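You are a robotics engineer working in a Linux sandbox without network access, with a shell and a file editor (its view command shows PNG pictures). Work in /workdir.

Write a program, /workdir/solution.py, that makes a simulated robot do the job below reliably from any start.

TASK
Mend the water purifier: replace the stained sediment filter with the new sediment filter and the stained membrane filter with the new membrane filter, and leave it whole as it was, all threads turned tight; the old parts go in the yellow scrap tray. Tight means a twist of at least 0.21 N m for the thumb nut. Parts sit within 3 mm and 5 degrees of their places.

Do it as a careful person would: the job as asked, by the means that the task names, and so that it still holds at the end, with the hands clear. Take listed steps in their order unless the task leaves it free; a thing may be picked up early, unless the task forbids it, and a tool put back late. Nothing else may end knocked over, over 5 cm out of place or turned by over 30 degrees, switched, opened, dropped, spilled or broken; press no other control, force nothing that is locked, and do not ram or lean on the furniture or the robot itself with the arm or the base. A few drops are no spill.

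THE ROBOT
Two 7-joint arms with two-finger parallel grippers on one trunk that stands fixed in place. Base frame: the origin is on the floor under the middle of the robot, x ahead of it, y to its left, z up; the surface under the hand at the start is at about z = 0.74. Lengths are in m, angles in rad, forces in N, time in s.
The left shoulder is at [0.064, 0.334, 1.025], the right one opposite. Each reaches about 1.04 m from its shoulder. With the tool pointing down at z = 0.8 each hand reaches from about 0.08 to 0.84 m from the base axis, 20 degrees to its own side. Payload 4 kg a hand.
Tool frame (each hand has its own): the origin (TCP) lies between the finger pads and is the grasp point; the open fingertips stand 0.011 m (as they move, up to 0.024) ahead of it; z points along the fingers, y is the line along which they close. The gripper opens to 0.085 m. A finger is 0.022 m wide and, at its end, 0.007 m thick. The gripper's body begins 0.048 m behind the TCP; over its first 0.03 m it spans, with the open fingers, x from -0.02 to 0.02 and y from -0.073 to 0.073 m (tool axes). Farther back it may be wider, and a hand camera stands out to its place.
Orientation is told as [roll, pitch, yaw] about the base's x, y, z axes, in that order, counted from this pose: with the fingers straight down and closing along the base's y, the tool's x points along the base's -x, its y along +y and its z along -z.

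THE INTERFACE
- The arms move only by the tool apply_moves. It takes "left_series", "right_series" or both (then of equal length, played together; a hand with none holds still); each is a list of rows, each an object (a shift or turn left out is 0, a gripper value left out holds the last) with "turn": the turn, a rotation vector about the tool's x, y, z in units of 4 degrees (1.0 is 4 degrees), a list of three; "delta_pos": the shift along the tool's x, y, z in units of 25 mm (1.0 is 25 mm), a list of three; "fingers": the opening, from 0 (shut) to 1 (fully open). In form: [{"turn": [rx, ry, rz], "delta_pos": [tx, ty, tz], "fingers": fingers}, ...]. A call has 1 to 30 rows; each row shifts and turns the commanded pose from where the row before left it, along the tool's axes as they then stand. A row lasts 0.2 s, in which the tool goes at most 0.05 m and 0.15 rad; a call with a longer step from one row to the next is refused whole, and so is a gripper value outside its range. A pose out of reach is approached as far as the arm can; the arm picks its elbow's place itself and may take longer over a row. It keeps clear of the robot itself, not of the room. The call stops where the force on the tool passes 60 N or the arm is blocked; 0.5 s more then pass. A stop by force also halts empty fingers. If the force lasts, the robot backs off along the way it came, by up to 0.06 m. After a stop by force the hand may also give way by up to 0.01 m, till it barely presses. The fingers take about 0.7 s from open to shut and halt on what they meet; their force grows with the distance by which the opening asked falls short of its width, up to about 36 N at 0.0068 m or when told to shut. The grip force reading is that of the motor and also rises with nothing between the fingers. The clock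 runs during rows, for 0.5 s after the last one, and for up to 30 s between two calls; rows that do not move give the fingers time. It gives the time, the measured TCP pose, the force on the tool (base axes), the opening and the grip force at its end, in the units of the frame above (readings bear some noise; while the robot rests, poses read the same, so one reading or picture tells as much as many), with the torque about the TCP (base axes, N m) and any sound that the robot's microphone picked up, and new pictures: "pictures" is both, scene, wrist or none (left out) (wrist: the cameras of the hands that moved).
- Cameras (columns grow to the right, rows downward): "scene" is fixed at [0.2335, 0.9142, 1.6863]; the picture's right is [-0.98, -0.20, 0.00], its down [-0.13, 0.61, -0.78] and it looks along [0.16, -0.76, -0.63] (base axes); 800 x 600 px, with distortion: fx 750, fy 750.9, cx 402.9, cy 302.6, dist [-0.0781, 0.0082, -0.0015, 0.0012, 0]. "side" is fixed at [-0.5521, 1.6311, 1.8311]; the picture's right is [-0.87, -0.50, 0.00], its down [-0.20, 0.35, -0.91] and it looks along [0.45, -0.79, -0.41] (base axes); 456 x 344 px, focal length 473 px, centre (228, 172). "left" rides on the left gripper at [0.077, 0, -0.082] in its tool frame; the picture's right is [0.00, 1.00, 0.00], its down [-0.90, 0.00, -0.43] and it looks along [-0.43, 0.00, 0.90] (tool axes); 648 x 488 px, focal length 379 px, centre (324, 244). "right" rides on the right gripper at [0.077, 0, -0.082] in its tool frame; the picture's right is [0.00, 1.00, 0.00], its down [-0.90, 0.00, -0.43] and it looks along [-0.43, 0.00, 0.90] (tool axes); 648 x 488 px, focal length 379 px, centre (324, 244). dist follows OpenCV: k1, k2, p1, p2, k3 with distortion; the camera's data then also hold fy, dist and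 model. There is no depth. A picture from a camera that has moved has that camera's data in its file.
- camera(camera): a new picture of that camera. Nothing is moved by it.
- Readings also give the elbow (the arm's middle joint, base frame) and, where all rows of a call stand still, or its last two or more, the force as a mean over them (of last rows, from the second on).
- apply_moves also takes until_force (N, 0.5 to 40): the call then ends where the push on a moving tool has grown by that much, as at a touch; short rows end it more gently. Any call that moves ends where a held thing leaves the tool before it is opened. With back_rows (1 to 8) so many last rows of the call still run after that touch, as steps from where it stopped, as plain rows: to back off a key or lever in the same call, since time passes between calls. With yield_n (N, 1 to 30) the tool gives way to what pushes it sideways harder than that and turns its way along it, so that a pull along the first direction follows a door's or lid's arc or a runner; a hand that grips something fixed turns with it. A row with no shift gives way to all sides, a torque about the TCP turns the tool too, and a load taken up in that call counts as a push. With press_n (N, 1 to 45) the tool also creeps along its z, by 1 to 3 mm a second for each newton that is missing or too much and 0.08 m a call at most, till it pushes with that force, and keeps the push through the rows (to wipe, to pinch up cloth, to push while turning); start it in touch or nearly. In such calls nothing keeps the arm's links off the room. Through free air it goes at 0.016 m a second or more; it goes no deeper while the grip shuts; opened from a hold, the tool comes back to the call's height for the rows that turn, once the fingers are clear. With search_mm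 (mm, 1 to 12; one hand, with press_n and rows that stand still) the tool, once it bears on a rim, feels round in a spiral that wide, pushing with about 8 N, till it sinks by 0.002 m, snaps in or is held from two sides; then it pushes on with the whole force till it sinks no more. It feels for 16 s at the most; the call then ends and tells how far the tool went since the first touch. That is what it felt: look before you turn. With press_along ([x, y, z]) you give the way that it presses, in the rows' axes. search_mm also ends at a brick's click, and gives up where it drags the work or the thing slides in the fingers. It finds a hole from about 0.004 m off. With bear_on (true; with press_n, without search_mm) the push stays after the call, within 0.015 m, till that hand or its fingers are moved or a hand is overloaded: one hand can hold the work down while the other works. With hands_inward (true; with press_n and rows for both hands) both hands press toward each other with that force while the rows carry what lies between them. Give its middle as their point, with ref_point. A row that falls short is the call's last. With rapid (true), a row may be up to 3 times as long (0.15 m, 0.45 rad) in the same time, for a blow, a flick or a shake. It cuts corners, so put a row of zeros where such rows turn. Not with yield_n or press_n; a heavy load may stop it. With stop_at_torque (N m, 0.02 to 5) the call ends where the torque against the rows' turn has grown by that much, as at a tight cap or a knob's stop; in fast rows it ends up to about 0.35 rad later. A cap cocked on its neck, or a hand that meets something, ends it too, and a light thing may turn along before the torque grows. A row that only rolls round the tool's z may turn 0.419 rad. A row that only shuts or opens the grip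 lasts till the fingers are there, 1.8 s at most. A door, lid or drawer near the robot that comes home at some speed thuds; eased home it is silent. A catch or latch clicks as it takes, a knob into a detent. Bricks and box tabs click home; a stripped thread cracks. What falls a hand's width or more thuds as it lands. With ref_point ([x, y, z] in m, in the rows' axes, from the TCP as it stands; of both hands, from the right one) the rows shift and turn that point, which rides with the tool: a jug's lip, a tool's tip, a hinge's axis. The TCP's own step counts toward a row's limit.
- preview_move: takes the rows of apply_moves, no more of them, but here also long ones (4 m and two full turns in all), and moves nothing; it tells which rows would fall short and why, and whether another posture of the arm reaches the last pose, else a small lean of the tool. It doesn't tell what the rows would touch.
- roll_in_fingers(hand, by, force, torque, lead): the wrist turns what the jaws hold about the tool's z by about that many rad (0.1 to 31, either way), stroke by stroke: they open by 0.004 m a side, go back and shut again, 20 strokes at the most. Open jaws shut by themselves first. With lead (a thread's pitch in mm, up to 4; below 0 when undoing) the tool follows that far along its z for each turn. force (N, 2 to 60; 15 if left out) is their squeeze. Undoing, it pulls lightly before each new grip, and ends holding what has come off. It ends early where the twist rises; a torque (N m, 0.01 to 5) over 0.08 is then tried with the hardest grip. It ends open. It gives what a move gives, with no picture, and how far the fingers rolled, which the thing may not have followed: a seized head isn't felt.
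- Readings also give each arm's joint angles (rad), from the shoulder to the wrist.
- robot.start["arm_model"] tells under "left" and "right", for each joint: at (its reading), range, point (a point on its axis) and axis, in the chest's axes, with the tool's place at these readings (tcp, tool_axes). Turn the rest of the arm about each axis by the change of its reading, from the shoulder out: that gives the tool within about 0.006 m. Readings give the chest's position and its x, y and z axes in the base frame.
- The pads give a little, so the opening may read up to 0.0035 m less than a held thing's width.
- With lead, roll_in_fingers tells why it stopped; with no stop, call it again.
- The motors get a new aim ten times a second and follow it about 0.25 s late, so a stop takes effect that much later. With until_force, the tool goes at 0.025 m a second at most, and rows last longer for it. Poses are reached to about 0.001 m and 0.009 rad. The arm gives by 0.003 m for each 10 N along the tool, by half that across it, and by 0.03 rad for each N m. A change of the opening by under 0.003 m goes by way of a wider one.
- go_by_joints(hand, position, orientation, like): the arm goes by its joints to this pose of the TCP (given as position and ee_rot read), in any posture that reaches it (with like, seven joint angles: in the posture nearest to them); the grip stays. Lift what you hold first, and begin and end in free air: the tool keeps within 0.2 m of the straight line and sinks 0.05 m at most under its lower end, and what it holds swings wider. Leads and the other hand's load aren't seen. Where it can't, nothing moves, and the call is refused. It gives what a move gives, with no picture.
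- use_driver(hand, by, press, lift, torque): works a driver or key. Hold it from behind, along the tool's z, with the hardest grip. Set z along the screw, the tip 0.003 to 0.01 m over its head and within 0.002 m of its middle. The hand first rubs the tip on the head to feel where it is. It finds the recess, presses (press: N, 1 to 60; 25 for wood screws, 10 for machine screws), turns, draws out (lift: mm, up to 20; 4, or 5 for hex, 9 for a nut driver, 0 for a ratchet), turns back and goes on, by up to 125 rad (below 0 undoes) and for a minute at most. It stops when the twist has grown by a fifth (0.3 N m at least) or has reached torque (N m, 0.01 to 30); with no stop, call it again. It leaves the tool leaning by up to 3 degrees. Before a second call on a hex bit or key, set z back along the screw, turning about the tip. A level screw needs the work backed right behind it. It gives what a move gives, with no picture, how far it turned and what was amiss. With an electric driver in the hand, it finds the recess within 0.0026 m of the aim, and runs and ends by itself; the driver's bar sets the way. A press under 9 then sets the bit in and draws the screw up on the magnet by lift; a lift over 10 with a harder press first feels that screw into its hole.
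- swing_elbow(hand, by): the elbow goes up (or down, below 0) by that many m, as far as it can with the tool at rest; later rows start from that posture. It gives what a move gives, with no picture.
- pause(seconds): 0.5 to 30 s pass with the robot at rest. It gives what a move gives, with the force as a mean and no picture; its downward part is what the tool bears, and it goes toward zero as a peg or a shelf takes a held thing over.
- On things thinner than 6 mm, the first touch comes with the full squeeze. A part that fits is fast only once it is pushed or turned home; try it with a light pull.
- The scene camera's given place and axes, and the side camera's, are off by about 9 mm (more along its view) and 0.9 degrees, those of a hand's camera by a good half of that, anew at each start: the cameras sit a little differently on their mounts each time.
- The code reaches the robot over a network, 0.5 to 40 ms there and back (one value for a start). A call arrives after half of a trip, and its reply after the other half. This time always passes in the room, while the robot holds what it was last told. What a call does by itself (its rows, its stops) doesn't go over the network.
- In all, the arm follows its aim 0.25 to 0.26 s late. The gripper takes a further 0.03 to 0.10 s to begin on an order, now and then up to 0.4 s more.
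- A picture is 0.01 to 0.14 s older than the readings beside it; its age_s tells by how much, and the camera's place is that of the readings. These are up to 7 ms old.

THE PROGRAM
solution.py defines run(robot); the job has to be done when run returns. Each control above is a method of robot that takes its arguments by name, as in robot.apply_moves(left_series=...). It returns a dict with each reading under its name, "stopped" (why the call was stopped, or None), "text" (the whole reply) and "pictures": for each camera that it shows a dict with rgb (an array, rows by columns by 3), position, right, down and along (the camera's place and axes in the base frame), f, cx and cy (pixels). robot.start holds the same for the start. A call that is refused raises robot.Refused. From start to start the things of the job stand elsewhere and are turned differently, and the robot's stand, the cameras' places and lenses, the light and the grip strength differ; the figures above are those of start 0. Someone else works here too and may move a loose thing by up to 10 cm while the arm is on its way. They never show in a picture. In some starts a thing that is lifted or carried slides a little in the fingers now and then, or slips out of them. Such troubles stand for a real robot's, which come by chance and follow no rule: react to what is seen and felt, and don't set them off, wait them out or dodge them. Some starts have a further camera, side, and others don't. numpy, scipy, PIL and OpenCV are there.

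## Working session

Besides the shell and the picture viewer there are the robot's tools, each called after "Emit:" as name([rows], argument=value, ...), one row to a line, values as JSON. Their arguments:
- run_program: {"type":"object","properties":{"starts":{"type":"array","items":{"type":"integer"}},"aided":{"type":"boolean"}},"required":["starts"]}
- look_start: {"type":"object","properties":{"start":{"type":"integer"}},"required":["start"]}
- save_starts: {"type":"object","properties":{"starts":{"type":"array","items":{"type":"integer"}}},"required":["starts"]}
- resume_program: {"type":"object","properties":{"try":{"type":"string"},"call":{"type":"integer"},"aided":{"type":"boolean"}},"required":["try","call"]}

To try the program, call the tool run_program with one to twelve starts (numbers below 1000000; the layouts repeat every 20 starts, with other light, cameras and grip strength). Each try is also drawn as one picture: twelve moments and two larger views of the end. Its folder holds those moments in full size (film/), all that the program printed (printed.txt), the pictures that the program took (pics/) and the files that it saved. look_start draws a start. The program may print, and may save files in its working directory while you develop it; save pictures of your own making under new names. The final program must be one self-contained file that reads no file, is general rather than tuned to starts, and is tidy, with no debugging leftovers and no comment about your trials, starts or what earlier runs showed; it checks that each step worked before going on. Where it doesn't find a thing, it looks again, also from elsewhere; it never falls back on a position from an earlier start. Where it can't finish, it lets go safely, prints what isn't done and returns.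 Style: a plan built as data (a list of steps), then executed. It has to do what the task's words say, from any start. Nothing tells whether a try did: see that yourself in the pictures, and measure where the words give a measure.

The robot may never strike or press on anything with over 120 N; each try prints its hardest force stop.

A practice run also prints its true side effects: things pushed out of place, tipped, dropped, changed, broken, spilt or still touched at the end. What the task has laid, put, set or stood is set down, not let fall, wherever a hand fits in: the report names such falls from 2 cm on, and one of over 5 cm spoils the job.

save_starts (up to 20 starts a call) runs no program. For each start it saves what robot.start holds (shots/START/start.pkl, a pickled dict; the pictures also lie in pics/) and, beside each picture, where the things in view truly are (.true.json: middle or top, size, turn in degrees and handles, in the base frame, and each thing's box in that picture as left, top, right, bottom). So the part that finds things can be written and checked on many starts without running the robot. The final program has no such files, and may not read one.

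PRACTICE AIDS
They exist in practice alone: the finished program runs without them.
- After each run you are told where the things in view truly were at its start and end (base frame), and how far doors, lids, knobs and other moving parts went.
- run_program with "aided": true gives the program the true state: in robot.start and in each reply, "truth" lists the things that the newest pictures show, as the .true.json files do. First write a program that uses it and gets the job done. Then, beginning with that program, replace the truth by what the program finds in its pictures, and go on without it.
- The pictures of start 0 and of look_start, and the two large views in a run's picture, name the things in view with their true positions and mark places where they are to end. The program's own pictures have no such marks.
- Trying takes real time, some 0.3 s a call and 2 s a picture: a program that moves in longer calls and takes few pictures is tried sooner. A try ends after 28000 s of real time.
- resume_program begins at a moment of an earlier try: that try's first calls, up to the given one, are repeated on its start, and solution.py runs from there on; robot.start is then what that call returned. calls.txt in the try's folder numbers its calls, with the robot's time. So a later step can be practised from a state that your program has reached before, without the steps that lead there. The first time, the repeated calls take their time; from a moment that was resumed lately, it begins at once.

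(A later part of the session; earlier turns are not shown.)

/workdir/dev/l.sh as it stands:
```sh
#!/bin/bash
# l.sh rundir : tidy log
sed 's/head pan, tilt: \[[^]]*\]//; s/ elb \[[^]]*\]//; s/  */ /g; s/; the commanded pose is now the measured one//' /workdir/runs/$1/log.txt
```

Emit:
run_program(starts=[21,22,24,25,27,28,29,30,31,32,33,37], aided=true)

```text
start 21: the program ran to its end; ended at 971 s after 536 calls; force stops 0; side effects: none; picture: runs/022_start21/film.png
truly, at the start (base frame, m): purifier base middle [0.518, -0.078, 0.829], turned -156.0 degrees; sediment filter middle [0.366, 0.105, 0.816], turned 93.0 degrees; carbon filter middle [0.552, -0.063, 0.846], turned -156.0 degrees; membrane filter middle [0.513, 0.149, 0.816], turned -25.0 degrees; polishing filter middle [0.413, -0.124, 0.846], turned -156.0 degrees; clamp plate middle [0.518, -0.078, 0.912], turned -156.0 degrees; link pipe middle [0.587, -0.047, 0.923], turned -156.0 degrees; link pipe middle [0.448, -0.109, 0.923], turned -156.0 degrees; thumb nut middle [0.664, -0.013, 0.914], turned -156.0 degrees; thumb nut middle [0.371, -0.143, 0.914], turned -156.0 degrees; stained sediment filter middle [0.622, -0.032, 0.846], turned -156.0 degrees; stained membrane filter middle [0.483, -0.094, 0.846], turned -156.0 degrees; scrap top [0.489, -0.3, 0.744], turned -85.0 degrees; blue lock grip middle [0.475, 0.29, 0.752], turned -90.0 degrees; yellow spark button middle [0.38, 0.295, 0.753], turned -90.0 degrees; black can cover middle [0.6, 0.305, 0.762], turned -90.0 degrees
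truly, at the end (base frame, m): purifier base middle [0.518, -0.078, 0.829], turned -156.0 degrees; sediment filter middle [0.622, -0.032, 0.846], turned -3.0 degrees; carbon filter middle [0.552, -0.063, 0.846], turned -156.0 degrees; membrane filter middle [0.483, -0.094, 0.846], turned -91.0 degrees; polishing filter middle [0.413, -0.125, 0.846], turned -156.0 degrees; clamp plate middle [0.519, -0.078, 0.912], turned -156.0 degrees; link pipe middle [0.686, -0.403, 0.755], turned -75.0 degrees; link pipe middle [0.649, -0.178, 0.755], turned -15.0 degrees; thumb nut middle [0.434, 0.218, 0.749], turned 5.0 degrees; thumb nut middle [0.352, 0.21, 0.749], turned -53.0 degrees; stained sediment filter middle [0.443, -0.305, 0.82], turned -105.0 degrees; stained membrane filter middle [0.538, -0.296, 0.82], turned -120.0 degrees; scrap top [0.489, -0.3, 0.744], turned -85.0 degrees
754 put_in: the clamp plate does not sit in its place
790 put_in: the clamp plate does not sit in its place
833 put_in: the clamp plate does not sit in its place
881 put_in: the clamp plate does not sit in its place
923 put_in: the clamp plate does not sit in its place
960 put_in: the clamp plate does not sit in its place
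971 Not done: put_in clamp plate; screw_on second nut; screw_on first nut; tighten first nut; tighten second nut 0.45; tighten first nut 0.45; put_in second pipe; put_in first pipe; withdraw

start 22: the program ran to its end; ended at 1216 s after 712 calls; force stops 0; side effects: none; picture: runs/022_start22/film.png
truly, at the start (base frame, m): purifier base middle [0.42, -0.061, 0.829], turned -86.0 degrees; sediment filter middle [0.584, -0.053, 0.816], turned -85.0 degrees; carbon filter middle [0.417, -0.023, 0.846], turned -86.0 degrees; membrane filter middle [0.607, 0.123, 0.816], turned -86.0 degrees; polishing filter middle [0.429, -0.175, 0.846], turned -86.0 degrees; clamp plate middle [0.42, -0.061, 0.912], turned -86.0 degrees; link pipe middle [0.414, 0.014, 0.923], turned -86.0 degrees; link pipe middle [0.426, -0.137, 0.923], turned -86.0 degrees; thumb nut middle [0.407, 0.098, 0.914], turned -86.0 degrees; thumb nut middle [0.432, -0.221, 0.914], turned -86.0 degrees; stained sediment filter middle [0.411, 0.052, 0.846], turned -86.0 degrees; stained membrane filter middle [0.423, -0.099, 0.846], turned -86.0 degrees; scrap top [0.434, -0.374, 0.744], turned -99.0 degrees; yellow scrap tray middle [0.434, -0.374, 0.762], turned -99.0 degrees; yellow spark button middle [0.38, 0.295, 0.753], turned -90.0 degrees; blue lock grip middle [0.475, 0.29, 0.752], turned -90.0 degrees
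truly, at the end (base frame, m): purifier base middle [0.42, -0.061, 0.829], turned -86.0 degrees; sediment filter middle [0.411, 0.053, 0.846], turned -126.0 degrees; carbon filter middle [0.417, -0.024, 0.846], turned -86.0 degrees; membrane filter middle [0.423, -0.1, 0.846], turned -52.0 degrees; polishing filter middle [0.429, -0.175, 0.846], turned -86.0 degrees; clamp plate middle [0.42, -0.061, 0.912], turned -86.0 degrees; link pipe middle [0.414, 0.014, 0.923], turned -86.0 degrees; link pipe middle [0.426, -0.137, 0.923], turned -86.0 degrees; thumb nut middle [0.407, 0.098, 0.914], turned 1.0 degrees; thumb nut middle [0.432, -0.221, 0.914], turned 7.0 degrees; stained sediment filter middle [0.483, -0.384, 0.82], turned -120.0 degrees; stained membrane filter middle [0.388, -0.366, 0.82], turned -45.0 degrees; scrap top [0.434, -0.374, 0.744], turned -99.0 degrees; orange gas can middle [0.46, 0.425, 0.805], turned -90.0 degrees; green battery middle [0.405, 0.36, 0.765], turned -90.0 degrees; gas knob middle [0.365, 0.425, 0.749], turned -20.0 degrees
1216 The purifier is mended.

start 24: the program ran to its end; ended at 1208 s after 706 calls; force stops 0; side effects: none; picture: runs/022_start24/film.png
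truly, at the start (base frame, m): purifier base middle [0.52, -0.16, 0.829], turned -105.0 degrees; sediment filter middle [0.364, -0.157, 0.816], turned -22.0 degrees; carbon filter middle [0.53, -0.123, 0.846], turned -105.0 degrees; membrane filter middle [0.33, -0.006, 0.816], turned 20.0 degrees; polishing filter middle [0.49, -0.27, 0.846], turned -105.0 degrees; clamp plate middle [0.52, -0.16, 0.912], turned -105.0 degrees; link pipe middle [0.54, -0.086, 0.923], turned -105.0 degrees; link pipe middle [0.5, -0.233, 0.923], turned -105.0 degrees; thumb nut middle [0.562, -0.005, 0.914], turned -105.0 degrees; thumb nut middle [0.478, -0.314, 0.914], turned -105.0 degrees; stained sediment filter middle [0.55, -0.05, 0.846], turned -105.0 degrees; stained membrane filter middle [0.51, -0.196, 0.846], turned -105.0 degrees; scrap top [0.484, -0.456, 0.744], turned -83.0 degrees; purifier leaflet middle [0.752, -0.117, 0.873], turned -85.0 degrees; black can cover middle [0.5, 0.205, 0.762], turned -90.0 degrees; yellow scrap tray middle [0.484, -0.456, 0.762], turned -83.0 degrees
truly, at the end (base frame, m): purifier base middle [0.52, -0.16, 0.829], turned -105.0 degrees; sediment filter middle [0.549, -0.049, 0.846], turned -52.0 degrees; carbon filter middle [0.53, -0.123, 0.846], turned -105.0 degrees; membrane filter middle [0.509, -0.197, 0.846], turned -25.0 degrees; polishing filter middle [0.49, -0.27, 0.846], turned -105.0 degrees; clamp plate middle [0.52, -0.159, 0.912], turned -105.0 degrees; link pipe middle [0.54, -0.086, 0.923], turned -105.0 degrees; link pipe middle [0.499, -0.233, 0.923], turned -105.0 degrees; thumb nut middle [0.562, -0.005, 0.914], turned -14.0 degrees; thumb nut middle [0.478, -0.314, 0.914], turned -5.0 degrees; stained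 sediment filter middle [0.532, -0.45, 0.82], turned -120.0 degrees; stained membrane filter middle [0.436, -0.461, 0.82], turned -150.0 degrees; scrap top [0.484, -0.456, 0.744], turned -83.0 degrees; orange gas can middle [0.36, 0.325, 0.805], turned -90.0 degrees; pot support middle [0.283, 0.435, 0.764], turned 0.0 degrees; gas knob middle [0.265, 0.325, 0.749], turned -20.0 degrees
584 scrap: the second pipe is not where it was
685 put_in: the clamp plate does not sit in its place
751 screw_on: the second pipe is not where it was
1208 The purifier is mended.

start 25: the program ran to its end; ended at 1208 s after 718 calls; force stops 0; side effects: none; picture: runs/022_start25/film.png
truly, at the start (base frame, m): purifier base middle [0.491, -0.079, 0.829], turned -97.0 degrees; sediment filter middle [0.41, 0.231, 0.816], turned 1.0 degrees; carbon filter middle [0.495, -0.041, 0.846], turned -97.0 degrees; membrane filter middle [0.593, 0.203, 0.816], turned -111.0 degrees; polishing filter middle [0.477, -0.192, 0.846], turned -97.0 degrees; clamp plate middle [0.491, -0.079, 0.912], turned -97.0 degrees; link pipe middle [0.499, -0.003, 0.923], turned -97.0 degrees; link pipe middle [0.482, -0.154, 0.923], turned -97.0 degrees; thumb nut middle [0.509, 0.08, 0.914], turned -97.0 degrees; thumb nut middle [0.472, -0.238, 0.914], turned -97.0 degrees; stained sediment filter middle [0.504, 0.034, 0.846], turned -97.0 degrees; stained membrane filter middle [0.486, -0.116, 0.846], turned -97.0 degrees; scrap top [0.485, -0.368, 0.744], turned -83.0 degrees
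truly, at the end (base frame, m): purifier base middle [0.49, -0.079, 0.829], turned -97.0 degrees; sediment filter middle [0.503, 0.034, 0.846], turned -5.0 degrees; carbon filter middle [0.494, -0.041, 0.846], turned -97.0 degrees; membrane filter middle [0.486, -0.117, 0.846], turned -118.0 degrees; polishing filter middle [0.477, -0.192, 0.846], turned -97.0 degrees; clamp plate middle [0.49, -0.079, 0.912], turned -97.0 degrees; link pipe middle [0.498, -0.004, 0.923], turned -97.0 degrees; link pipe middle [0.481, -0.155, 0.923], turned -97.0 degrees; thumb nut middle [0.509, 0.08, 0.914], turned 47.0 degrees; thumb nut middle [0.471, -0.238, 0.914], turned -159.0 degrees; stained sediment filter middle [0.535, -0.363, 0.82], turned -120.0 degrees; stained membrane filter middle [0.439, -0.373, 0.82], turned -135.0 degrees; scrap top [0.485, -0.368, 0.744], turned -83.0 degrees; orange gas can middle [0.41, 0.425, 0.805], turned -90.0 degrees; green battery middle [0.355, 0.36, 0.765], turned -90.0 degrees; pot support middle [0.333, 0.535, 0.764], turned 0.0 degrees
1030 tighten: stopped in row 7 (right hand): the arm was blocked (upper arm on something outside); the commanded pose is now the measured one
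1208 The purifier is mended.

start 27: the program ran to its end; ended at 972 s after 548 calls; force stops 0; side effects: none; picture: runs/022_start27/film.png
truly, at the start (base frame, m): purifier base middle [0.479, -0.105, 0.829], turned -131.0 degrees; sediment filter middle [0.467, 0.116, 0.816], turned 9.0 degrees; carbon filter middle [0.504, -0.076, 0.846], turned -131.0 degrees; membrane filter middle [0.507, 0.203, 0.816], turned -37.0 degrees; polishing filter middle [0.405, -0.191, 0.846], turned -131.0 degrees; clamp plate middle [0.479, -0.105, 0.912], turned -131.0 degrees; link pipe middle [0.528, -0.047, 0.923], turned -131.0 degrees; link pipe middle [0.429, -0.163, 0.923], turned -131.0 degrees; thumb nut middle [0.583, 0.016, 0.914], turned -131.0 degrees; thumb nut middle [0.375, -0.226, 0.914], turned -131.0 degrees; stained sediment filter middle [0.553, -0.018, 0.846], turned -131.0 degrees; stained membrane filter middle [0.454, -0.134, 0.846], turned -131.0 degrees; scrap top [0.425, -0.392, 0.744], turned -92.0 degrees; yellow spark button middle [0.33, 0.295, 0.753], turned -90.0 degrees; blue lock grip middle [0.425, 0.29, 0.752], turned -90.0 degrees
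truly, at the end (base frame, m): purifier base middle [0.478, -0.104, 0.829], turned -131.0 degrees; sediment filter middle [0.554, -0.018, 0.846], turned -47.0 degrees; carbon filter middle [0.503, -0.076, 0.846], turned -131.0 degrees; membrane filter middle [0.454, -0.133, 0.846], turned -138.0 degrees; polishing filter middle [0.404, -0.19, 0.846], turned -131.0 degrees; clamp plate middle [0.479, -0.104, 0.912], turned -131.0 degrees; link pipe middle [0.586, -0.197, 0.755], turned -90.0 degrees; link pipe middle [0.637, -0.265, 0.755], turned -108.0 degrees; thumb nut middle [0.643, -0.337, 0.749], turned -80.0 degrees; thumb nut middle [0.373, -0.225, 0.915], turned -176.0 degrees; stained sediment filter middle [0.474, -0.394, 0.82], turned -120.0 degrees; stained membrane filter middle [0.38, -0.388, 0.82], turned -135.0 degrees; scrap top [0.425, -0.392, 0.744], turned -92.0 degrees; orange gas can middle [0.41, 0.425, 0.805], turned -90.0 degrees; green battery middle [0.355, 0.36, 0.765], turned -90.0 degrees; pot support middle [0.333, 0.535, 0.764], turned 0.0 degrees
895 screw_on: the first nut is not where it was
911 screw_on: the fingers met something on their way to the first nut
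924 screw_on: the fingers met something on their way to the first nut
938 screw_on: the fingers met something on their way to the first nut
952 screw_on: the fingers met something on their way to the first nut
965 screw_on: the fingers met something on their way to the first nut
972 Not done: screw_on first nut; tighten first nut; tighten second nut 0.45; tighten first nut 0.45; put_in second pipe; put_in first pipe; withdraw

start 28: the program ran to its end; ended at 1173 s after 702 calls; force stops 0; side effects: none; picture: runs/022_start28/film.png
truly, at the start (base frame, m): purifier base middle [0.432, -0.001, 0.829], turned -87.0 degrees; sediment filter middle [0.273, 0.015, 0.816], turned 71.0 degrees; carbon filter middle [0.429, 0.037, 0.846], turned -87.0 degrees; membrane filter middle [0.598, -0.089, 0.816], turned 170.0 degrees; polishing filter middle [0.438, -0.115, 0.846], turned -87.0 degrees; clamp plate middle [0.432, -0.001, 0.912], turned -87.0 degrees; link pipe middle [0.427, 0.075, 0.923], turned -87.0 degrees; link pipe middle [0.436, -0.077, 0.923], turned -87.0 degrees; thumb nut middle [0.422, 0.159, 0.914], turned -87.0 degrees; thumb nut middle [0.441, -0.161, 0.914], turned -87.0 degrees; stained sediment filter middle [0.425, 0.113, 0.846], turned -87.0 degrees; stained membrane filter middle [0.434, -0.039, 0.846], turned -87.0 degrees; scrap top [0.48, -0.36, 0.744], turned -100.0 degrees; blue lock grip middle [0.425, 0.29, 0.752], turned -90.0 degrees; yellow spark button middle [0.33, 0.295, 0.753], turned -90.0 degrees; black can cover middle [0.55, 0.305, 0.762], turned -90.0 degrees
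truly, at the end (base frame, m): purifier base middle [0.431, -0.001, 0.829], turned -87.0 degrees; sediment filter middle [0.425, 0.113, 0.846], turned 30.0 degrees; carbon filter middle [0.429, 0.037, 0.846], turned -87.0 degrees; membrane filter middle [0.434, -0.038, 0.846], turned 144.0 degrees; polishing filter middle [0.438, -0.115, 0.846], turned -87.0 degrees; clamp plate middle [0.432, 0.0, 0.912], turned -87.0 degrees; link pipe middle [0.427, 0.075, 0.923], turned -87.0 degrees; link pipe middle [0.436, -0.077, 0.923], turned -87.0 degrees; thumb nut middle [0.422, 0.159, 0.914], turned 25.0 degrees; thumb nut middle [0.44, -0.161, 0.914], turned -10.0 degrees; stained sediment filter middle [0.437, -0.334, 0.82], turned -105.0 degrees; stained membrane filter middle [0.531, -0.35, 0.82], turned -135.0 degrees; scrap top [0.48, -0.36, 0.744], turned -100.0 degrees; orange gas can middle [0.41, 0.425, 0.805], turned -90.0 degrees; green battery middle [0.355, 0.36, 0.765], turned -90.0 degrees; pot support middle [0.333, 0.535, 0.764], turned 0.0 degrees
684 screw_on: the second nut is not where it was
1172 The purifier is mended.

start 29: the program ran to its end; ended at 1190 s after 677 calls; force stops 0; side effects: none; picture: runs/022_start29/film.png
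truly, at the start (base frame, m): purifier base middle [0.413, -0.071, 0.829], turned -59.0 degrees; sediment filter middle [0.354, 0.171, 0.816], turned -88.0 degrees; carbon filter middle [0.393, -0.038, 0.846], turned -59.0 degrees; membrane filter middle [0.46, 0.204, 0.816], turned 21.0 degrees; polishing filter middle [0.473, -0.168, 0.846], turned -59.0 degrees; clamp plate middle [0.413, -0.071, 0.912], turned -59.0 degrees; link pipe middle [0.374, -0.006, 0.923], turned -59.0 degrees; link pipe middle [0.453, -0.136, 0.923], turned -59.0 degrees; thumb nut middle [0.33, 0.066, 0.914], turned -59.0 degrees; thumb nut middle [0.497, -0.207, 0.914], turned -59.0 degrees; stained sediment filter middle [0.354, 0.027, 0.846], turned -59.0 degrees; stained membrane filter middle [0.433, -0.103, 0.846], turned -59.0 degrees; scrap top [0.487, -0.368, 0.744], turned -102.0 degrees; yellow spark button middle [0.33, 0.295, 0.753], turned -90.0 degrees; blue lock grip middle [0.425, 0.29, 0.752], turned -90.0 degrees
truly, at the end (base frame, m): purifier base middle [0.414, -0.071, 0.829], turned -58.0 degrees; sediment filter middle [0.354, 0.027, 0.846], turned -101.0 degrees; carbon filter middle [0.394, -0.038, 0.846], turned -58.0 degrees; membrane filter middle [0.434, -0.102, 0.846], turned 50.0 degrees; polishing filter middle [0.473, -0.168, 0.846], turned -58.0 degrees; clamp plate middle [0.413, -0.071, 0.912], turned -58.0 degrees; link pipe middle [0.307, -0.142, 0.755], turned -75.0 degrees; link pipe middle [0.326, -0.25, 0.755], turned -150.0 degrees; thumb nut middle [0.33, 0.066, 0.914], turned -53.0 degrees; thumb nut middle [0.497, -0.207, 0.914], turned -56.0 degrees; stained sediment filter middle [0.447, -0.34, 0.82], turned -75.0 degrees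; stained membrane filter middle [0.539, -0.357, 0.82], turned -30.0 degrees; scrap top [0.487, -0.368, 0.744], turned -102.0 degrees; orange gas can middle [0.41, 0.425, 0.805], turned -90.0 degrees; green battery middle [0.355, 0.36, 0.765], turned -90.0 degrees; pot support middle [0.333, 0.535, 0.764], turned 0.0 degrees
660 put_in: the second pipe is not where it was
684 put_in: the first pipe is not where it was
1180 put_in: the second pipe is out of reach
1180 put_in: the second pipe is out of reach
1180 put_in: the second pipe is out of reach
1180 put_in: the second pipe is out of reach
1180 put_in: the second pipe is out of reach
1180 put_in: the second pipe is out of reach
1190 Not done: put_in second pipe; put_in first pipe; withdraw

start 30: the program ran to its end; ended at 1353 s after 763 calls; force stops 0; side effects: none; picture: runs/022_start30/film.png
truly, at the start (base frame, m): purifier base middle [0.528, -0.059, 0.829], turned -123.0 degrees; sediment filter middle [0.373, 0.222, 0.816], turned -87.0 degrees; carbon filter middle [0.549, -0.027, 0.846], turned -123.0 degrees; membrane filter middle [0.333, -0.123, 0.816], turned -177.0 degrees; polishing filter middle [0.465, -0.154, 0.846], turned -123.0 degrees; clamp plate middle [0.528, -0.059, 0.912], turned -123.0 degrees; link pipe middle [0.57, 0.004, 0.923], turned -123.0 degrees; link pipe middle [0.486, -0.123, 0.923], turned -123.0 degrees; thumb nut middle [0.616, 0.074, 0.914], turned -123.0 degrees; thumb nut middle [0.44, -0.193, 0.914], turned -123.0 degrees; stained sediment filter middle [0.591, 0.036, 0.846], turned -123.0 degrees; stained membrane filter middle [0.507, -0.091, 0.846], turned -123.0 degrees; scrap top [0.487, -0.363, 0.744], turned -84.0 degrees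; yellow scrap tray middle [0.487, -0.363, 0.762], turned -84.0 degrees
truly, at the end (base frame, m): purifier base middle [0.527, -0.059, 0.829], turned -124.0 degrees; sediment filter middle [0.591, 0.036, 0.846], turned -122.0 degrees; carbon filter middle [0.548, -0.027, 0.846], turned -124.0 degrees; membrane filter middle [0.507, -0.091, 0.846], turned 135.0 degrees; polishing filter middle [0.465, -0.154, 0.846], turned -124.0 degrees; clamp plate middle [0.527, -0.058, 0.912], turned -124.0 degrees; link pipe middle [0.57, 0.004, 0.923], turned -124.0 degrees; link pipe middle [0.485, -0.122, 0.923], turned -124.0 degrees; thumb nut middle [0.616, 0.074, 0.914], turned 148.0 degrees; thumb nut middle [0.439, -0.192, 0.914], turned -110.0 degrees; stained sediment filter middle [0.44, -0.368, 0.82], turned -120.0 degrees; stained membrane filter middle [0.534, -0.336, 0.82], turned -105.0 degrees; scrap top [0.487, -0.363, 0.744], turned -84.0 degrees; orange gas can middle [0.41, 0.425, 0.805], turned -90.0 degrees; green battery middle [0.355, 0.36, 0.765], turned -90.0 degrees; pot support middle [0.333, 0.535, 0.764], turned 0.0 degrees
728 put_in: the clamp plate does not sit in its place
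759 put_in: the clamp plate does not sit in its place
1353 The purifier is mended.

start 31: the program ran to its end; ended at 1215 s after 735 calls; force stops 0; side effects: none; picture: runs/022_start31/film.png
truly, at the start (base frame, m): purifier base middle [0.458, -0.09, 0.829], turned -96.0 degrees; sediment filter middle [0.327, -0.145, 0.816], turned 152.0 degrees; carbon filter middle [0.462, -0.052, 0.846], turned -96.0 degrees; membrane filter middle [0.288, 0.173, 0.816], turned -133.0 degrees; polishing filter middle [0.447, -0.204, 0.846], turned -96.0 degrees; clamp plate middle [0.458, -0.09, 0.912], turned -96.0 degrees; link pipe middle [0.466, -0.015, 0.923], turned -96.0 degrees; link pipe middle [0.451, -0.166, 0.923], turned -96.0 degrees; thumb nut middle [0.474, 0.069, 0.914], turned -96.0 degrees; thumb nut middle [0.442, -0.249, 0.914], turned -96.0 degrees; stained sediment filter middle [0.47, 0.023, 0.846], turned -96.0 degrees; stained membrane filter middle [0.454, -0.128, 0.846], turned -96.0 degrees; scrap top [0.413, -0.397, 0.744], turned -89.0 degrees; purifier leaflet middle [0.786, 0.035, 0.873], turned -85.0 degrees; black can cover middle [0.55, 0.305, 0.762], turned -90.0 degrees
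truly, at the end (base frame, m): purifier base middle [0.459, -0.09, 0.829], turned -96.0 degrees; sediment filter middle [0.471, 0.023, 0.846], turned 101.0 degrees; carbon filter middle [0.462, -0.053, 0.846], turned -96.0 degrees; membrane filter middle [0.456, -0.128, 0.846], turned 100.0 degrees; polishing filter middle [0.447, -0.204, 0.846], turned -96.0 degrees; clamp plate middle [0.459, -0.09, 0.912], turned -95.0 degrees; link pipe middle [0.466, -0.014, 0.923], turned -96.0 degrees; link pipe middle [0.451, -0.166, 0.923], turned -96.0 degrees; thumb nut middle [0.475, 0.069, 0.914], turned -76.0 degrees; thumb nut middle [0.442, -0.249, 0.914], turned -52.0 degrees; stained sediment filter middle [0.365, -0.379, 0.82], turned -75.0 degrees; stained membrane filter middle [0.46, -0.397, 0.82], turned -135.0 degrees; scrap top [0.413, -0.397, 0.744], turned -89.0 degrees; orange gas can middle [0.41, 0.425, 0.805], turned -90.0 degrees; green battery middle [0.355, 0.36, 0.765], turned -90.0 degrees; yellow spark button middle [0.33, 0.295, 0.753], turned -90.0 degrees
663 put_in: the clamp plate does not sit in its place
1114 put_in: the second pipe is not where it was
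1215 The purifier is mended.

start 32: the program ran to its end; ended at 1441 s after 851 calls; force stops 0; side effects: none; picture: runs/022_start32/film.png
truly, at the start (base frame, m): purifier base middle [0.377, -0.205, 0.829], turned -90.0 degrees; sediment filter middle [0.577, -0.163, 0.816], turned 148.0 degrees; carbon filter middle [0.377, -0.167, 0.846], turned -90.0 degrees; membrane filter middle [0.58, -0.051, 0.816], turned -130.0 degrees; polishing filter middle [0.377, -0.319, 0.846], turned -90.0 degrees; clamp plate middle [0.377, -0.205, 0.912], turned -90.0 degrees; link pipe middle [0.377, -0.129, 0.923], turned -90.0 degrees; link pipe middle [0.377, -0.281, 0.923], turned -90.0 degrees; thumb nut middle [0.378, -0.045, 0.914], turned -90.0 degrees; thumb nut middle [0.376, -0.365, 0.914], turned -90.0 degrees; stained sediment filter middle [0.378, -0.091, 0.846], turned -90.0 degrees; stained membrane filter middle [0.377, -0.243, 0.846], turned -90.0 degrees; scrap top [0.555, -0.382, 0.744], turned -92.0 degrees; purifier leaflet middle [0.807, -0.228, 0.873], turned -89.0 degrees; blue lock grip middle [0.475, 0.19, 0.752], turned -90.0 degrees; black can cover middle [0.6, 0.205, 0.762], turned -90.0 degrees
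truly, at the end (base frame, m): purifier base middle [0.377, -0.205, 0.829], turned -90.0 degrees; sediment filter middle [0.378, -0.091, 0.846], turned 148.0 degrees; carbon filter middle [0.377, -0.167, 0.846], turned -90.0 degrees; membrane filter middle [0.377, -0.244, 0.846], turned -162.0 degrees; polishing filter middle [0.377, -0.32, 0.846], turned -90.0 degrees; clamp plate middle [0.377, -0.205, 0.912], turned -90.0 degrees; link pipe middle [0.497, -0.222, 0.755], turned -94.0 degrees; link pipe middle [0.505, -0.078, 0.755], turned -75.0 degrees; thumb nut middle [0.377, -0.045, 0.914], turned 80.0 degrees; thumb nut middle [0.376, -0.365, 0.914], turned -37.0 degrees; stained sediment filter middle [0.509, -0.381, 0.82], turned -120.0 degrees; stained membrane filter middle [0.603, -0.382, 0.82], turned -45.0 degrees; scrap top [0.555, -0.382, 0.744], turned -92.0 degrees; orange gas can middle [0.46, 0.325, 0.805], turned -90.0 degrees; gas knob middle [0.365, 0.325, 0.749], turned -20.0 degrees
104 lay_aside: the first pipe slipped out of the fingers
689 put_in: the new membrane filter does not go into its place
1272 put_in: the second pipe does not go into its place
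1355 put_in: the second pipe does not go into its place
1431 put_in: the second pipe slipped out of the fingers
1440 put_in: the second pipe is out of reach
1440 put_in: the second pipe is out of reach
1440 put_in: the second pipe is out of reach
1441 Not done: put_in second pipe; put_in first pipe; withdraw

start 33: the program ran to its end; ended at 1398 s after 816 calls; force stops 0; side effects: none; picture: runs/022_start33/film.png
truly, at the start (base frame, m): purifier base middle [0.506, -0.091, 0.829], turned -88.0 degrees; sediment filter middle [0.469, 0.184, 0.816], turned 13.0 degrees; carbon filter middle [0.505, -0.053, 0.846], turned -88.0 degrees; membrane filter middle [0.337, -0.007, 0.816], turned -155.0 degrees; polishing filter middle [0.509, -0.205, 0.846], turned -88.0 degrees; clamp plate middle [0.506, -0.091, 0.912], turned -88.0 degrees; link pipe middle [0.504, -0.015, 0.923], turned -88.0 degrees; link pipe middle [0.508, -0.167, 0.923], turned -88.0 degrees; thumb nut middle [0.502, 0.069, 0.914], turned -88.0 degrees; thumb nut middle [0.511, -0.251, 0.914], turned -88.0 degrees; stained sediment filter middle [0.503, 0.023, 0.846], turned -88.0 degrees; stained membrane filter middle [0.507, -0.129, 0.846], turned -88.0 degrees; scrap top [0.559, -0.372, 0.744], turned -93.0 degrees; yellow scrap tray middle [0.559, -0.372, 0.762], turned -93.0 degrees
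truly, at the end (base frame, m): purifier base middle [0.506, -0.091, 0.829], turned -89.0 degrees; sediment filter middle [0.502, 0.024, 0.846], turned 29.0 degrees; carbon filter middle [0.505, -0.053, 0.846], turned -88.0 degrees; membrane filter middle [0.507, -0.128, 0.846], turned 177.0 degrees; polishing filter middle [0.509, -0.205, 0.846], turned -89.0 degrees; clamp plate middle [0.505, -0.09, 0.912], turned -88.0 degrees; link pipe middle [0.631, 0.03, 0.755], turned -60.0 degrees; link pipe middle [0.508, -0.167, 0.923], turned -89.0 degrees; thumb nut middle [0.502, 0.069, 0.914], turned -12.0 degrees; thumb nut middle [0.51, -0.251, 0.914], turned 112.0 degrees; stained sediment filter middle [0.512, -0.365, 0.82], turned -120.0 degrees; stained membrane filter middle [0.607, -0.354, 0.82], turned -120.0 degrees; scrap top [0.559, -0.372, 0.744], turned -93.0 degrees; orange gas can middle [0.41, 0.425, 0.805], turned -90.0 degrees; green battery middle [0.355, 0.36, 0.765], turned -90.0 degrees; yellow spark button middle [0.33, 0.295, 0.753], turned -90.0 degrees
518 scrap: the stained sediment filter is not where it was set down
633 put_in: the first pipe is not where it was
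648 put_in: the first pipe is not where it was
1152 tighten: stopped in row 8 (right hand): the arm was blocked (upper arm on something outside); the commanded pose is now the measured one
1288 put_in: the first pipe is not where it was
1314 put_in: the first pipe is not where it was
1326 put_in: the first pipe is not where it was
1352 put_in: the first pipe is not where it was
1363 put_in: the first pipe is not where it was
1389 put_in: the first pipe is not where it was
1398 Not done: put_in first pipe; withdraw

start 37: the program ran to its end; ended at 1207 s after 703 calls; force stops 0; side effects: none; picture: runs/022_start37/film.png
truly, at the start (base frame, m): purifier base middle [0.417, -0.138, 0.829], turned -85.0 degrees; sediment filter middle [0.302, 0.134, 0.816], turned 65.0 degrees; carbon filter middle [0.413, -0.101, 0.846], turned -85.0 degrees; membrane filter middle [0.572, 0.082, 0.816], turned 86.0 degrees; polishing filter middle [0.428, -0.252, 0.846], turned -85.0 degrees; clamp plate middle [0.417, -0.138, 0.912], turned -85.0 degrees; link pipe middle [0.41, -0.063, 0.923], turned -85.0 degrees; link pipe middle [0.424, -0.214, 0.923], turned -85.0 degrees; thumb nut middle [0.402, 0.021, 0.914], turned -85.0 degrees; thumb nut middle [0.432, -0.298, 0.914], turned -85.0 degrees; stained sediment filter middle [0.406, -0.025, 0.846], turned -85.0 degrees; stained membrane filter middle [0.421, -0.176, 0.846], turned -85.0 degrees; scrap top [0.4, -0.422, 0.744], turned -86.0 degrees; purifier leaflet middle [0.669, -0.226, 0.873], turned -79.0 degrees; yellow scrap tray middle [0.4, -0.422, 0.762], turned -86.0 degrees; black can cover middle [0.5, 0.255, 0.762], turned -90.0 degrees
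truly, at the end (base frame, m): purifier base middle [0.417, -0.138, 0.829], turned -85.0 degrees; sediment filter middle [0.406, -0.025, 0.846], turned -5.0 degrees; carbon filter middle [0.413, -0.101, 0.846], turned -85.0 degrees; membrane filter middle [0.421, -0.176, 0.846], turned 46.0 degrees; polishing filter middle [0.428, -0.252, 0.846], turned -85.0 degrees; clamp plate middle [0.418, -0.138, 0.912], turned -85.0 degrees; link pipe middle [0.425, -0.214, 0.923], turned -85.0 degrees; link pipe middle [0.426, -0.225, 0.954], turned -86.0 degrees; thumb nut middle [0.402, 0.021, 0.914], turned 59.0 degrees; thumb nut middle [0.432, -0.298, 0.914], turned -41.0 degrees; stained sediment filter middle [0.448, -0.421, 0.82], turned -117.0 degrees; stained membrane filter middle [0.354, -0.425, 0.82], turned -120.0 degrees; scrap top [0.4, -0.422, 0.744], turned -86.0 degrees; orange gas can middle [0.36, 0.375, 0.805], turned -90.0 degrees; pot support middle [0.283, 0.485, 0.764], turned 0.0 degrees; green battery middle [0.305, 0.31, 0.765], turned -90.0 degrees
94 lay_aside: the first pipe slipped out of the fingers
512 put_in: the second pipe is not where it was
1202 put_in: the first pipe is out of reach
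1202 put_in: the first pipe is out of reach
1202 put_in: the first pipe is out of reach
1202 put_in: the first pipe is out of reach
1202 put_in: the first pipe is out of reach
1202 put_in: the first pipe is out of reach
1207 Not done: put_in first pipe; withdraw
```

```bash
cd /workdir; for s in 21 24 30 31; do echo "== $s"; dev/l.sh 022_start$s | grep -B12 "does not sit" | grep -E "fit clamp|PRINT|until_force=8" | cut -c1-170 | head -12; done; echo; for s in 22 25 27 28 29 32 33 37; do dev/l.sh 022_start$s | awk '/STEP 12/,/STEP 13/' | grep -E "fit clamp" | tail -1 | cut -c1-170; done
```

```text
== 21
 396 750.2 r rows9 until_force=8 [517.3 -79.1 933.6] rot [0.0, -0.001, -2.726] F [-0.7, -0.1, 3.7] M [-0.12, 0.06, 0.03] w 0.0118
 400 754.5 fit clamp plate sup 0.24 moved [-0.6 -0.3 -0. ] at [517. -79.4 895. ] -156.2 err [-1. -0.4 -0. ] -0.2 tilt 0
 400 754.5 PRINT put_in: the clamp plate does not sit in its place
 420 787.1 r rows9 until_force=8 [518. -78.5 933.2] rot [0.002, 0.0, -2.726] F [-1.2, -0.5, 0.1] M [0.09, -0.14, 0.02] w 0.0119 FORCE
 424 790.4 fit clamp plate sup 0.23 moved [-1.1 -0.5 -0. ] at [516.4 -79.3 895. ] -156.2 err [-2.6 -1.3 -0. ] -0.2 tilt 0
 424 790.4 PRINT put_in: the clamp plate does not sit in its place
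 448 829.6 r rows9 until_force=8 [517.6 -78.7 933. ] rot [0.0, 0.003, -2.726] F [-1.1, -1.2, 0.6] M [0.12, -0.17, 0.03] w 0.0121 FORCE
 452 833.0 fit clamp plate sup 0.25 moved [-0.9 -0.4 -0. ] at [516.8 -79.4 895. ] -156.2 err [-2.2 -1.4 -0. ] -0.2 tilt 0
 452 833.0 PRINT put_in: the clamp plate does not sit in its place
 479 877.5 r rows9 until_force=8 [517.8 -78.6 933.3] rot [0.0, 0.002, -2.726] F [0.1, -0.3, 0.4] M [0.0, 0.09, -0.08] w 0.0123 FORCE
 483 880.7 fit clamp plate sup 0.20 moved [-0.9 -0.4 -0. ] at [516.7 -79.3 895. ] -156.2 err [-2.3 -1.3 -0. ] -0.2 tilt 0
 483 880.7 PRINT put_in: the clamp plate does not sit in its place
== 24
 377 682.0 r rows9 until_force=8 [ 519.2 -159.4 938.9] rot [0.002, -0.012, -1.838] F [1.1, 0.0, 1.1] M [-0.33, 0.06, 0.01] w 0.012 FORCE
 381 685.4 fit clamp plate sup 0.30 moved [-2. -1. 0.] at [ 517.3 -160.9 895. ] -105.4 err [-1.7 -1.9 -5. ] -0.4 tilt 2
 381 685.4 PRINT put_in: the clamp plate does not sit in its place
== 30
 390 724.6 r rows9 until_force=8 [528.2 -59.4 934.1] rot [0.002, -0.002, -2.152] F [-0.5, -0.5, 0.6] M [0.02, 0.02, 0.0] w 0.012 FORCE
 394 727.7 fit clamp plate sup 0.32 moved [ 0.4 0.5 -0. ] at [529. -58.3 895. ] -123.4 err [0. 0.7 0. ] -0.4 tilt 0
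 394 727.7 PRINT put_in: the clamp plate does not sit in its place
 414 756.0 r rows9 until_force=8 [528.1 -59.5 933.4] rot [0.0, -0.004, -2.152] F [-0.4, 0.1, 0.1] M [0.02, 0.02, -0.01] w 0.0119 FORCE
 418 759.3 fit clamp plate sup 0.28 moved [ 0.5 0.7 -0. ] at [528.9 -58.1 895. ] -123.3 err [-0.1 0.9 -0. ] -0.3 tilt 0
 418 759.3 PRINT put_in: the clamp plate does not sit in its place
== 31
 380 659.7 r rows9 until_force=8 [459.5 -89. 941.3] rot [-0.001, 0.009, -1.667] F [-1.1, -2.9, 0.4] M [0.26, 0.0, -0.05] w 0.0121 FORCE
 384 662.9 fit clamp plate sup 0.32 moved [ 0. -0.2 -0. ] at [458.9 -90.5 895. ] -95.7 err [ 0.9 -0.5 -0. ] 0.3 tilt 0
 384 662.9 PRINT put_in: the clamp plate does not sit in its place

 406 722.9 fit clamp plate sup 0.66 moved [ 0.1 0.1 -0. ] at [420.4 -62.2 895. ] -85.5 err [ 0.4 -1.2 -0. ] 0.5 tilt 0
 397 703.8 fit clamp plate sup 0.45 moved [ 0.2 0.4 -0. ] at [491. -78.9 895. ] -96.5 err [ 0. -0.9 -0. ] 0.5 tilt 0
 416 740.5 fit clamp plate sup 0.36 moved [ 0.1 -0.1 -0. ] at [ 480.2 -105.1 895. ] -130.6 err [ 0.2 -0.1 -0. ] 0.4 tilt 0
 388 672.5 fit clamp plate sup 0.56 moved [ 0.1 -0.6 0. ] at [432.4 -1.7 895. ] -86.6 err [ 0.4 -1.7 0. ] 0.4 tilt 0
 434 791.0 fit clamp plate sup 0.48 moved [ 0.5 -0.8 -0. ] at [414.5 -71.4 895. ] -58.3 err [ 1.5 -0.4 -0. ] -0.3 tilt 0
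 456 801.7 fit clamp plate sup 0.66 moved [ 0. -0.1 -0. ] at [ 378.3 -205.9 895. ] -90.0 err [ 1.3 -0.9 0. ] -0.0 tilt 0
 468 814.7 fit clamp plate sup 0.56 moved [ 0. -0.2 -0. ] at [505.4 -90.3 895. ] -88.1 err [-0.6 -0.3 -0. ] -0.1 tilt 0
 438 767.6 fit clamp plate sup 0.47 moved [ 0.1 -0.5 -0. ] at [ 417.9 -138.9 895. ] -84.6 err [-0.1 -0.9 -0. ] 0.4 tilt 0
```

```bash
cd /workdir && for s in 24 27 28 29 31 33 37; do echo "== $s"; dev/l.sh 022_start$s | grep -E "PRINT.*not where it was" | head -3 | while read n rest; do dev/l.sh 022_start$s | awk -v n=$n '$1==n' | grep -E "pipe|nut|stained" | cut -c1-150; done; done
```

```text
== 24
 321 583.6 LOOK right held stained membrane filter err [0. 0.6 0.1] 0.0 tilt 0
 321 583.6 fit second pipe sup 0.18 moved [-0.6 -0.2 -0. ] at [ 350.8 -312.8 740. ] -119.9 err [-1.2 0.2 -0.5] 0.1 tilt 0
 321 583.6 fit second pipe sup 0.19 moved [ 3.1 5.6 -0. ] at [ 352.1 -310.4 740. ] -120.0 err [ 0.1 2.6 -0.5] -0.0 tilt 0
 321 583.6 fit second pipe sup 0.42 moved [-3.9 9. 0. ] at [ 222.1 -337. 740. ] -89.2 err [-129.9 -24. -0.5] 30.8 tilt 0
 321 583.6 fit second pipe sup 0.31 moved [-3.2 -5.3 -0. ] at [ 360.8 -294.3 740. ] -118.5 err [ 8.8 18.7 -0.5] 1.5 tilt 0
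 321 583.6 fit second pipe sup 0.32 moved [-1.1 6.2 -0. ] at [ 338.9 -327.8 740. ] -128.3 err [-13.1 -14.8 -0.5] -8.3 tilt 0
 321 583.6 PRINT scrap: the second pipe is not where it was
 429 751.3 LOOK right held second nut err [-0.6 -0.2 -0.3] 0.0 tilt 0
 429 751.3 fit second pipe sup 0.09 moved [ 1. -3.6 0. ] at [ 223.1 -340.6 740. ] -90.0 err [-128.9 -27.6 -0.5] 30.0 tilt 0
 429 751.3 fit second pipe sup 0.53 moved [ 3.9 4.3 -0. ] at [ 349.9 -311.7 740. ] -122.7 err [-2.1 1.3 -0.5] -2.7 tilt 0
 429 751.3 fit second pipe sup 0.14 moved [-3. -4.7 0. ] at [ 223. -302.7 740. ] -89.8 err [-129. 10.3 -0.5] 30.2 tilt 0
 429 751.3 fit second pipe sup 0.09 moved [-2.9 -8.3 0. ] at [ 223.1 -378.3 740. ] -90.1 err [-128.9 -65.3 -0.5] 29.9 tilt 0
 429 751.3 fit second pipe sup 0.03 moved [-3.2 1. 0. ] at [ 222.8 -213. 740. ] -89.9 err [-129.2 100. -0.5] 30.1 tilt 0
 429 751.3 PRINT screw_on: the second pipe is not where it was
== 27
 500 895.4 fit first nut sup 0.00 moved [0. 0. 0.] at [ 704.5 -286. 740. ] -99.4 err [61.5 51. -0.3] 0.0 tilt 0
 500 895.4 fit first nut sup 1.00 moved [-8.4 -3.8 -0. ] at [ 643.6 -337.8 740. ] -92.2 err [ 0.6 -0.8 -0.3] 0.0 tilt 0
 500 895.4 fit first nut sup 0.00 moved [-3.8 1.3 -0. ] at [ 636.2 -296.7 740. ] -99.4 err [-6.8 40.3 -0.3] 0.0 tilt 0
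 500 895.4 fit first nut sup 0.00 moved [-8.4 1.1 0. ] at [ 649.6 -239.9 740. ] -99.5 err [ 6.6 97.1 -0.2] 0.0 tilt 0
 500 895.4 fit first nut sup 0.05 moved [ 0.1 2. -0. ] at [ 655.1 -311. 740. ] -99.4 err [12.1 26. -0.3] 0.0 tilt 0
 500 895.4 fit second pipe sup 0.44 moved [-0.1 0.9 -0. ] at [ 639.5 -268.7 740. ] -105.8 err [-0.5 0.3 -0.5] -0.8 tilt 0
 500 895.4 PRINT screw_on: the first nut is not where it was
== 28
 396 684.2 fit second nut sup 0.00 moved [0. 0. 0.] at [613.3 63. 740. ] -74.4 err [ 56.3 -78. -0.3] 0.0 tilt 0
 396 684.2 fit second nut sup 0.99 moved [-5.3 1.5 -0. ] at [556.7 141.5 740. ] -64.9 err [-0.3 0.5 -0.3] 0.0 tilt 0
 396 684.2 fit second nut sup 0.00 moved [-14.7 -3.5 0. ] at [538.3 82.5 740. ] -74.4 err [-18.7 -58.5 -0.2] 0.0 tilt 0
 396 684.2 fit second nut sup 0.09 moved [-2. 2. -0.] at [569. 28. 740.] -74.4 err [ 12. -113. -0.3] 0.0 tilt 0
 396 684.2 fit second nut sup 0.08 moved [ 6.5 -2.1 0. ] at [502.5 104.9 740. ] -74.5 err [-54.5 -36.1 -0.2] 0.0 tilt 0
 396 684.2 fit first pipe sup 0.57 moved [-1. 1.3 -0. ] at [549. 55.7 740. ] -76.2 err [-1. -0.3 -0.5] -1.2 tilt 0
 396 684.2 PRINT screw_on: the second nut is not where it was
== 29
 354 660.5 fit first pipe sup 0.53 moved [-0.9 3.7 -0. ] at [ 307.4 -139.2 740. ] -75.0 err [ 0.4 2.8 -0.5] -0.0 tilt 0
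 354 660.5 fit second pipe sup 0.28 moved [-1. 0.9 -0. ] at [ 324.7 -249.6 740. ] -146.3 err [-1.3 0.4 -0.5] 3.7 tilt 0
 354 660.5 fit second pipe sup 0.48 moved [ 2.4 -3.3 -0. ] at [ 327.4 -250.3 740. ] -149.7 err [ 1.4 -0.3 -0.5] 0.3 tilt 0
 354 660.5 fit second pipe sup 0.52 moved [-0.7 -1.1 0. ] at [ 303.3 -263.1 740. ] -154.2 err [-22.7 -13.1 -0.5] -4.2 tilt 0
 354 660.5 fit second pipe sup 0.12 moved [-0.1 -3.4 -0. ] at [ 264.9 -199.4 740. ] -89.6 err [-42.1 -57.4 -0.5] -14.6 tilt 0
 354 660.5 PRINT put_in: the second pipe is not where it was
 369 684.5 fit first pipe sup 0.29 moved [ 0.4 -0.4 -0. ] at [ 308.6 -143.3 740. ] -74.6 err [ 1.6 -1.3 -0.5] 0.4 tilt 0
 369 684.5 fit first pipe sup 0.29 moved [ 1.6 -1.3 -0. ] at [ 308.6 -143.3 740. ] -74.6 err [ 1.6 -1.3 -0.5] 0.4 tilt 0
 369 684.5 fit first pipe sup 0.44 moved [-5.8 -4.9 -0. ] at [ 325.2 -251.9 740. ] -149.7 err [-0.8 -1.9 -0.5] 0.3 tilt 0
 369 684.5 fit first pipe sup 0.10 moved [-2.2 -5.1 -0. ] at [ 268.8 -192.1 740. ] -89.7 err [-38.2 -50.1 -0.5] -14.7 tilt 0
 369 684.5 PRINT put_in: the first pipe is not where it was
== 31
 668 1113.7 fit second pipe sup 0.00 moved [-0. 0. 0.] at [ 604.8 -376.1 740. ] -119.8 err [-59.2 -16.1 -0.5] -0.8 tilt 0
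 668 1113.7 fit second pipe sup 0.84 moved [ 6.4 1.2 -0. ] at [ 664.4 -359.8 740. ] -119.4 err [ 0.4 0.2 -0.5] -0.4 tilt 0
 668 1113.7 fit second pipe sup 0.03 moved [ 0.7 3.9 -0. ] at [ 547.7 -303.1 740. ] -171.1 err [-116.3 56.9 -0.5] -52.1 tilt 0
 668 1113.7 fit second pipe sup 0.41 moved [-1.5 -5.4 -0. ] at [ 674.5 -342.4 740. ] -119.9 err [10.5 17.6 -0.5] -0.9 tilt 0
 668 1113.7 fit second pipe sup 0.12 moved [-0.7 3.1 0. ] at [ 627.3 -393.9 740. ] -151.9 err [-36.7 -33.9 -0.5] -32.9 tilt 0
 668 1113.7 PRINT put_in: the second pipe is not where it was
== 33
 289 518.5 fit stained sediment filter sup 0.34 moved [-1.9 -0.8 -0. ] at [ 508.9 -370.7 744. ] -117.6 err [-1.1 -0.7 -0.5] 0.0 tilt 0
 289 518.5 PRINT scrap: the stained sediment filter is not where it was set down
 352 632.6 fit first pipe sup 0.26 moved [-0.9 1.8 -0. ] at [629.6 31.3 740. ] -59.9 err [-1.4 1.3 -0.5] 0.1 tilt 0
 352 632.6 fit first pipe sup 0.26 moved [ 4.7 -0.7 -0. ] at [629.7 31.3 740. ] -59.8 err [-1.3 1.3 -0.5] 0.2 tilt 0
 352 632.6 fit first pipe sup 0.00 moved [0. 0. 0.] at [550. 8. 740.] -80.0 err [-81. -22. -0.5] -20.0 tilt 0
 352 632.6 fit first pipe sup 0.00 moved [0. 0. 0.] at [547. 38. 740.] -98.7 err [-84. 8. -0.5] -38.7 tilt 0
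 352 632.6 fit first pipe sup 0.45 moved [ 2.2 -4.7 -0. ] at [621.2 48.3 740. ] -63.0 err [-9.8 18.3 -0.5] -3.0 tilt 0
 352 632.6 PRINT put_in: the first pipe is not where it was
 358 648.1 fit first pipe sup 0.24 moved [-1.6 0.1 -0. ] at [619.6 48.4 740. ] -59.0 err [-11.4 18.4 -0.5] 1.0 tilt 0
 358 648.1 fit first pipe sup 0.73 moved [ 8.1 -4.4 -0. ] at [630.1 30.6 740. ] -59.7 err [-0.9 0.6 -0.5] 0.3 tilt 0
 358 648.1 fit first pipe sup 0.00 moved [0. 0. 0.] at [550. 8. 740.] -80.0 err [-81. -22. -0.5] -20.0 tilt 0
 358 648.1 fit first pipe sup 0.00 moved [ 7.2 -3.9 -0. ] at [506.2 82.1 740. ] 3.1 err [-124.8 52.1 -0.5] 63.1 tilt 0
 358 648.1 fit first pipe sup 0.00 moved [-3.9 -0.2 0. ] at [552.1 -52.2 740. ] -87.8 err [-78.9 -82.2 -0.5] -27.8 tilt 0
 358 648.1 PRINT put_in: the first pipe is not where it was
== 37
 289 512.0 fit second pipe sup 0.61 moved [-7.9 13.8 0. ] at [409.9 137.8 740. ] -59.3 err [-0.1 -0.2 -0.5] -0.3 tilt 0
 289 512.0 PRINT put_in: the second pipe is not where it was
```

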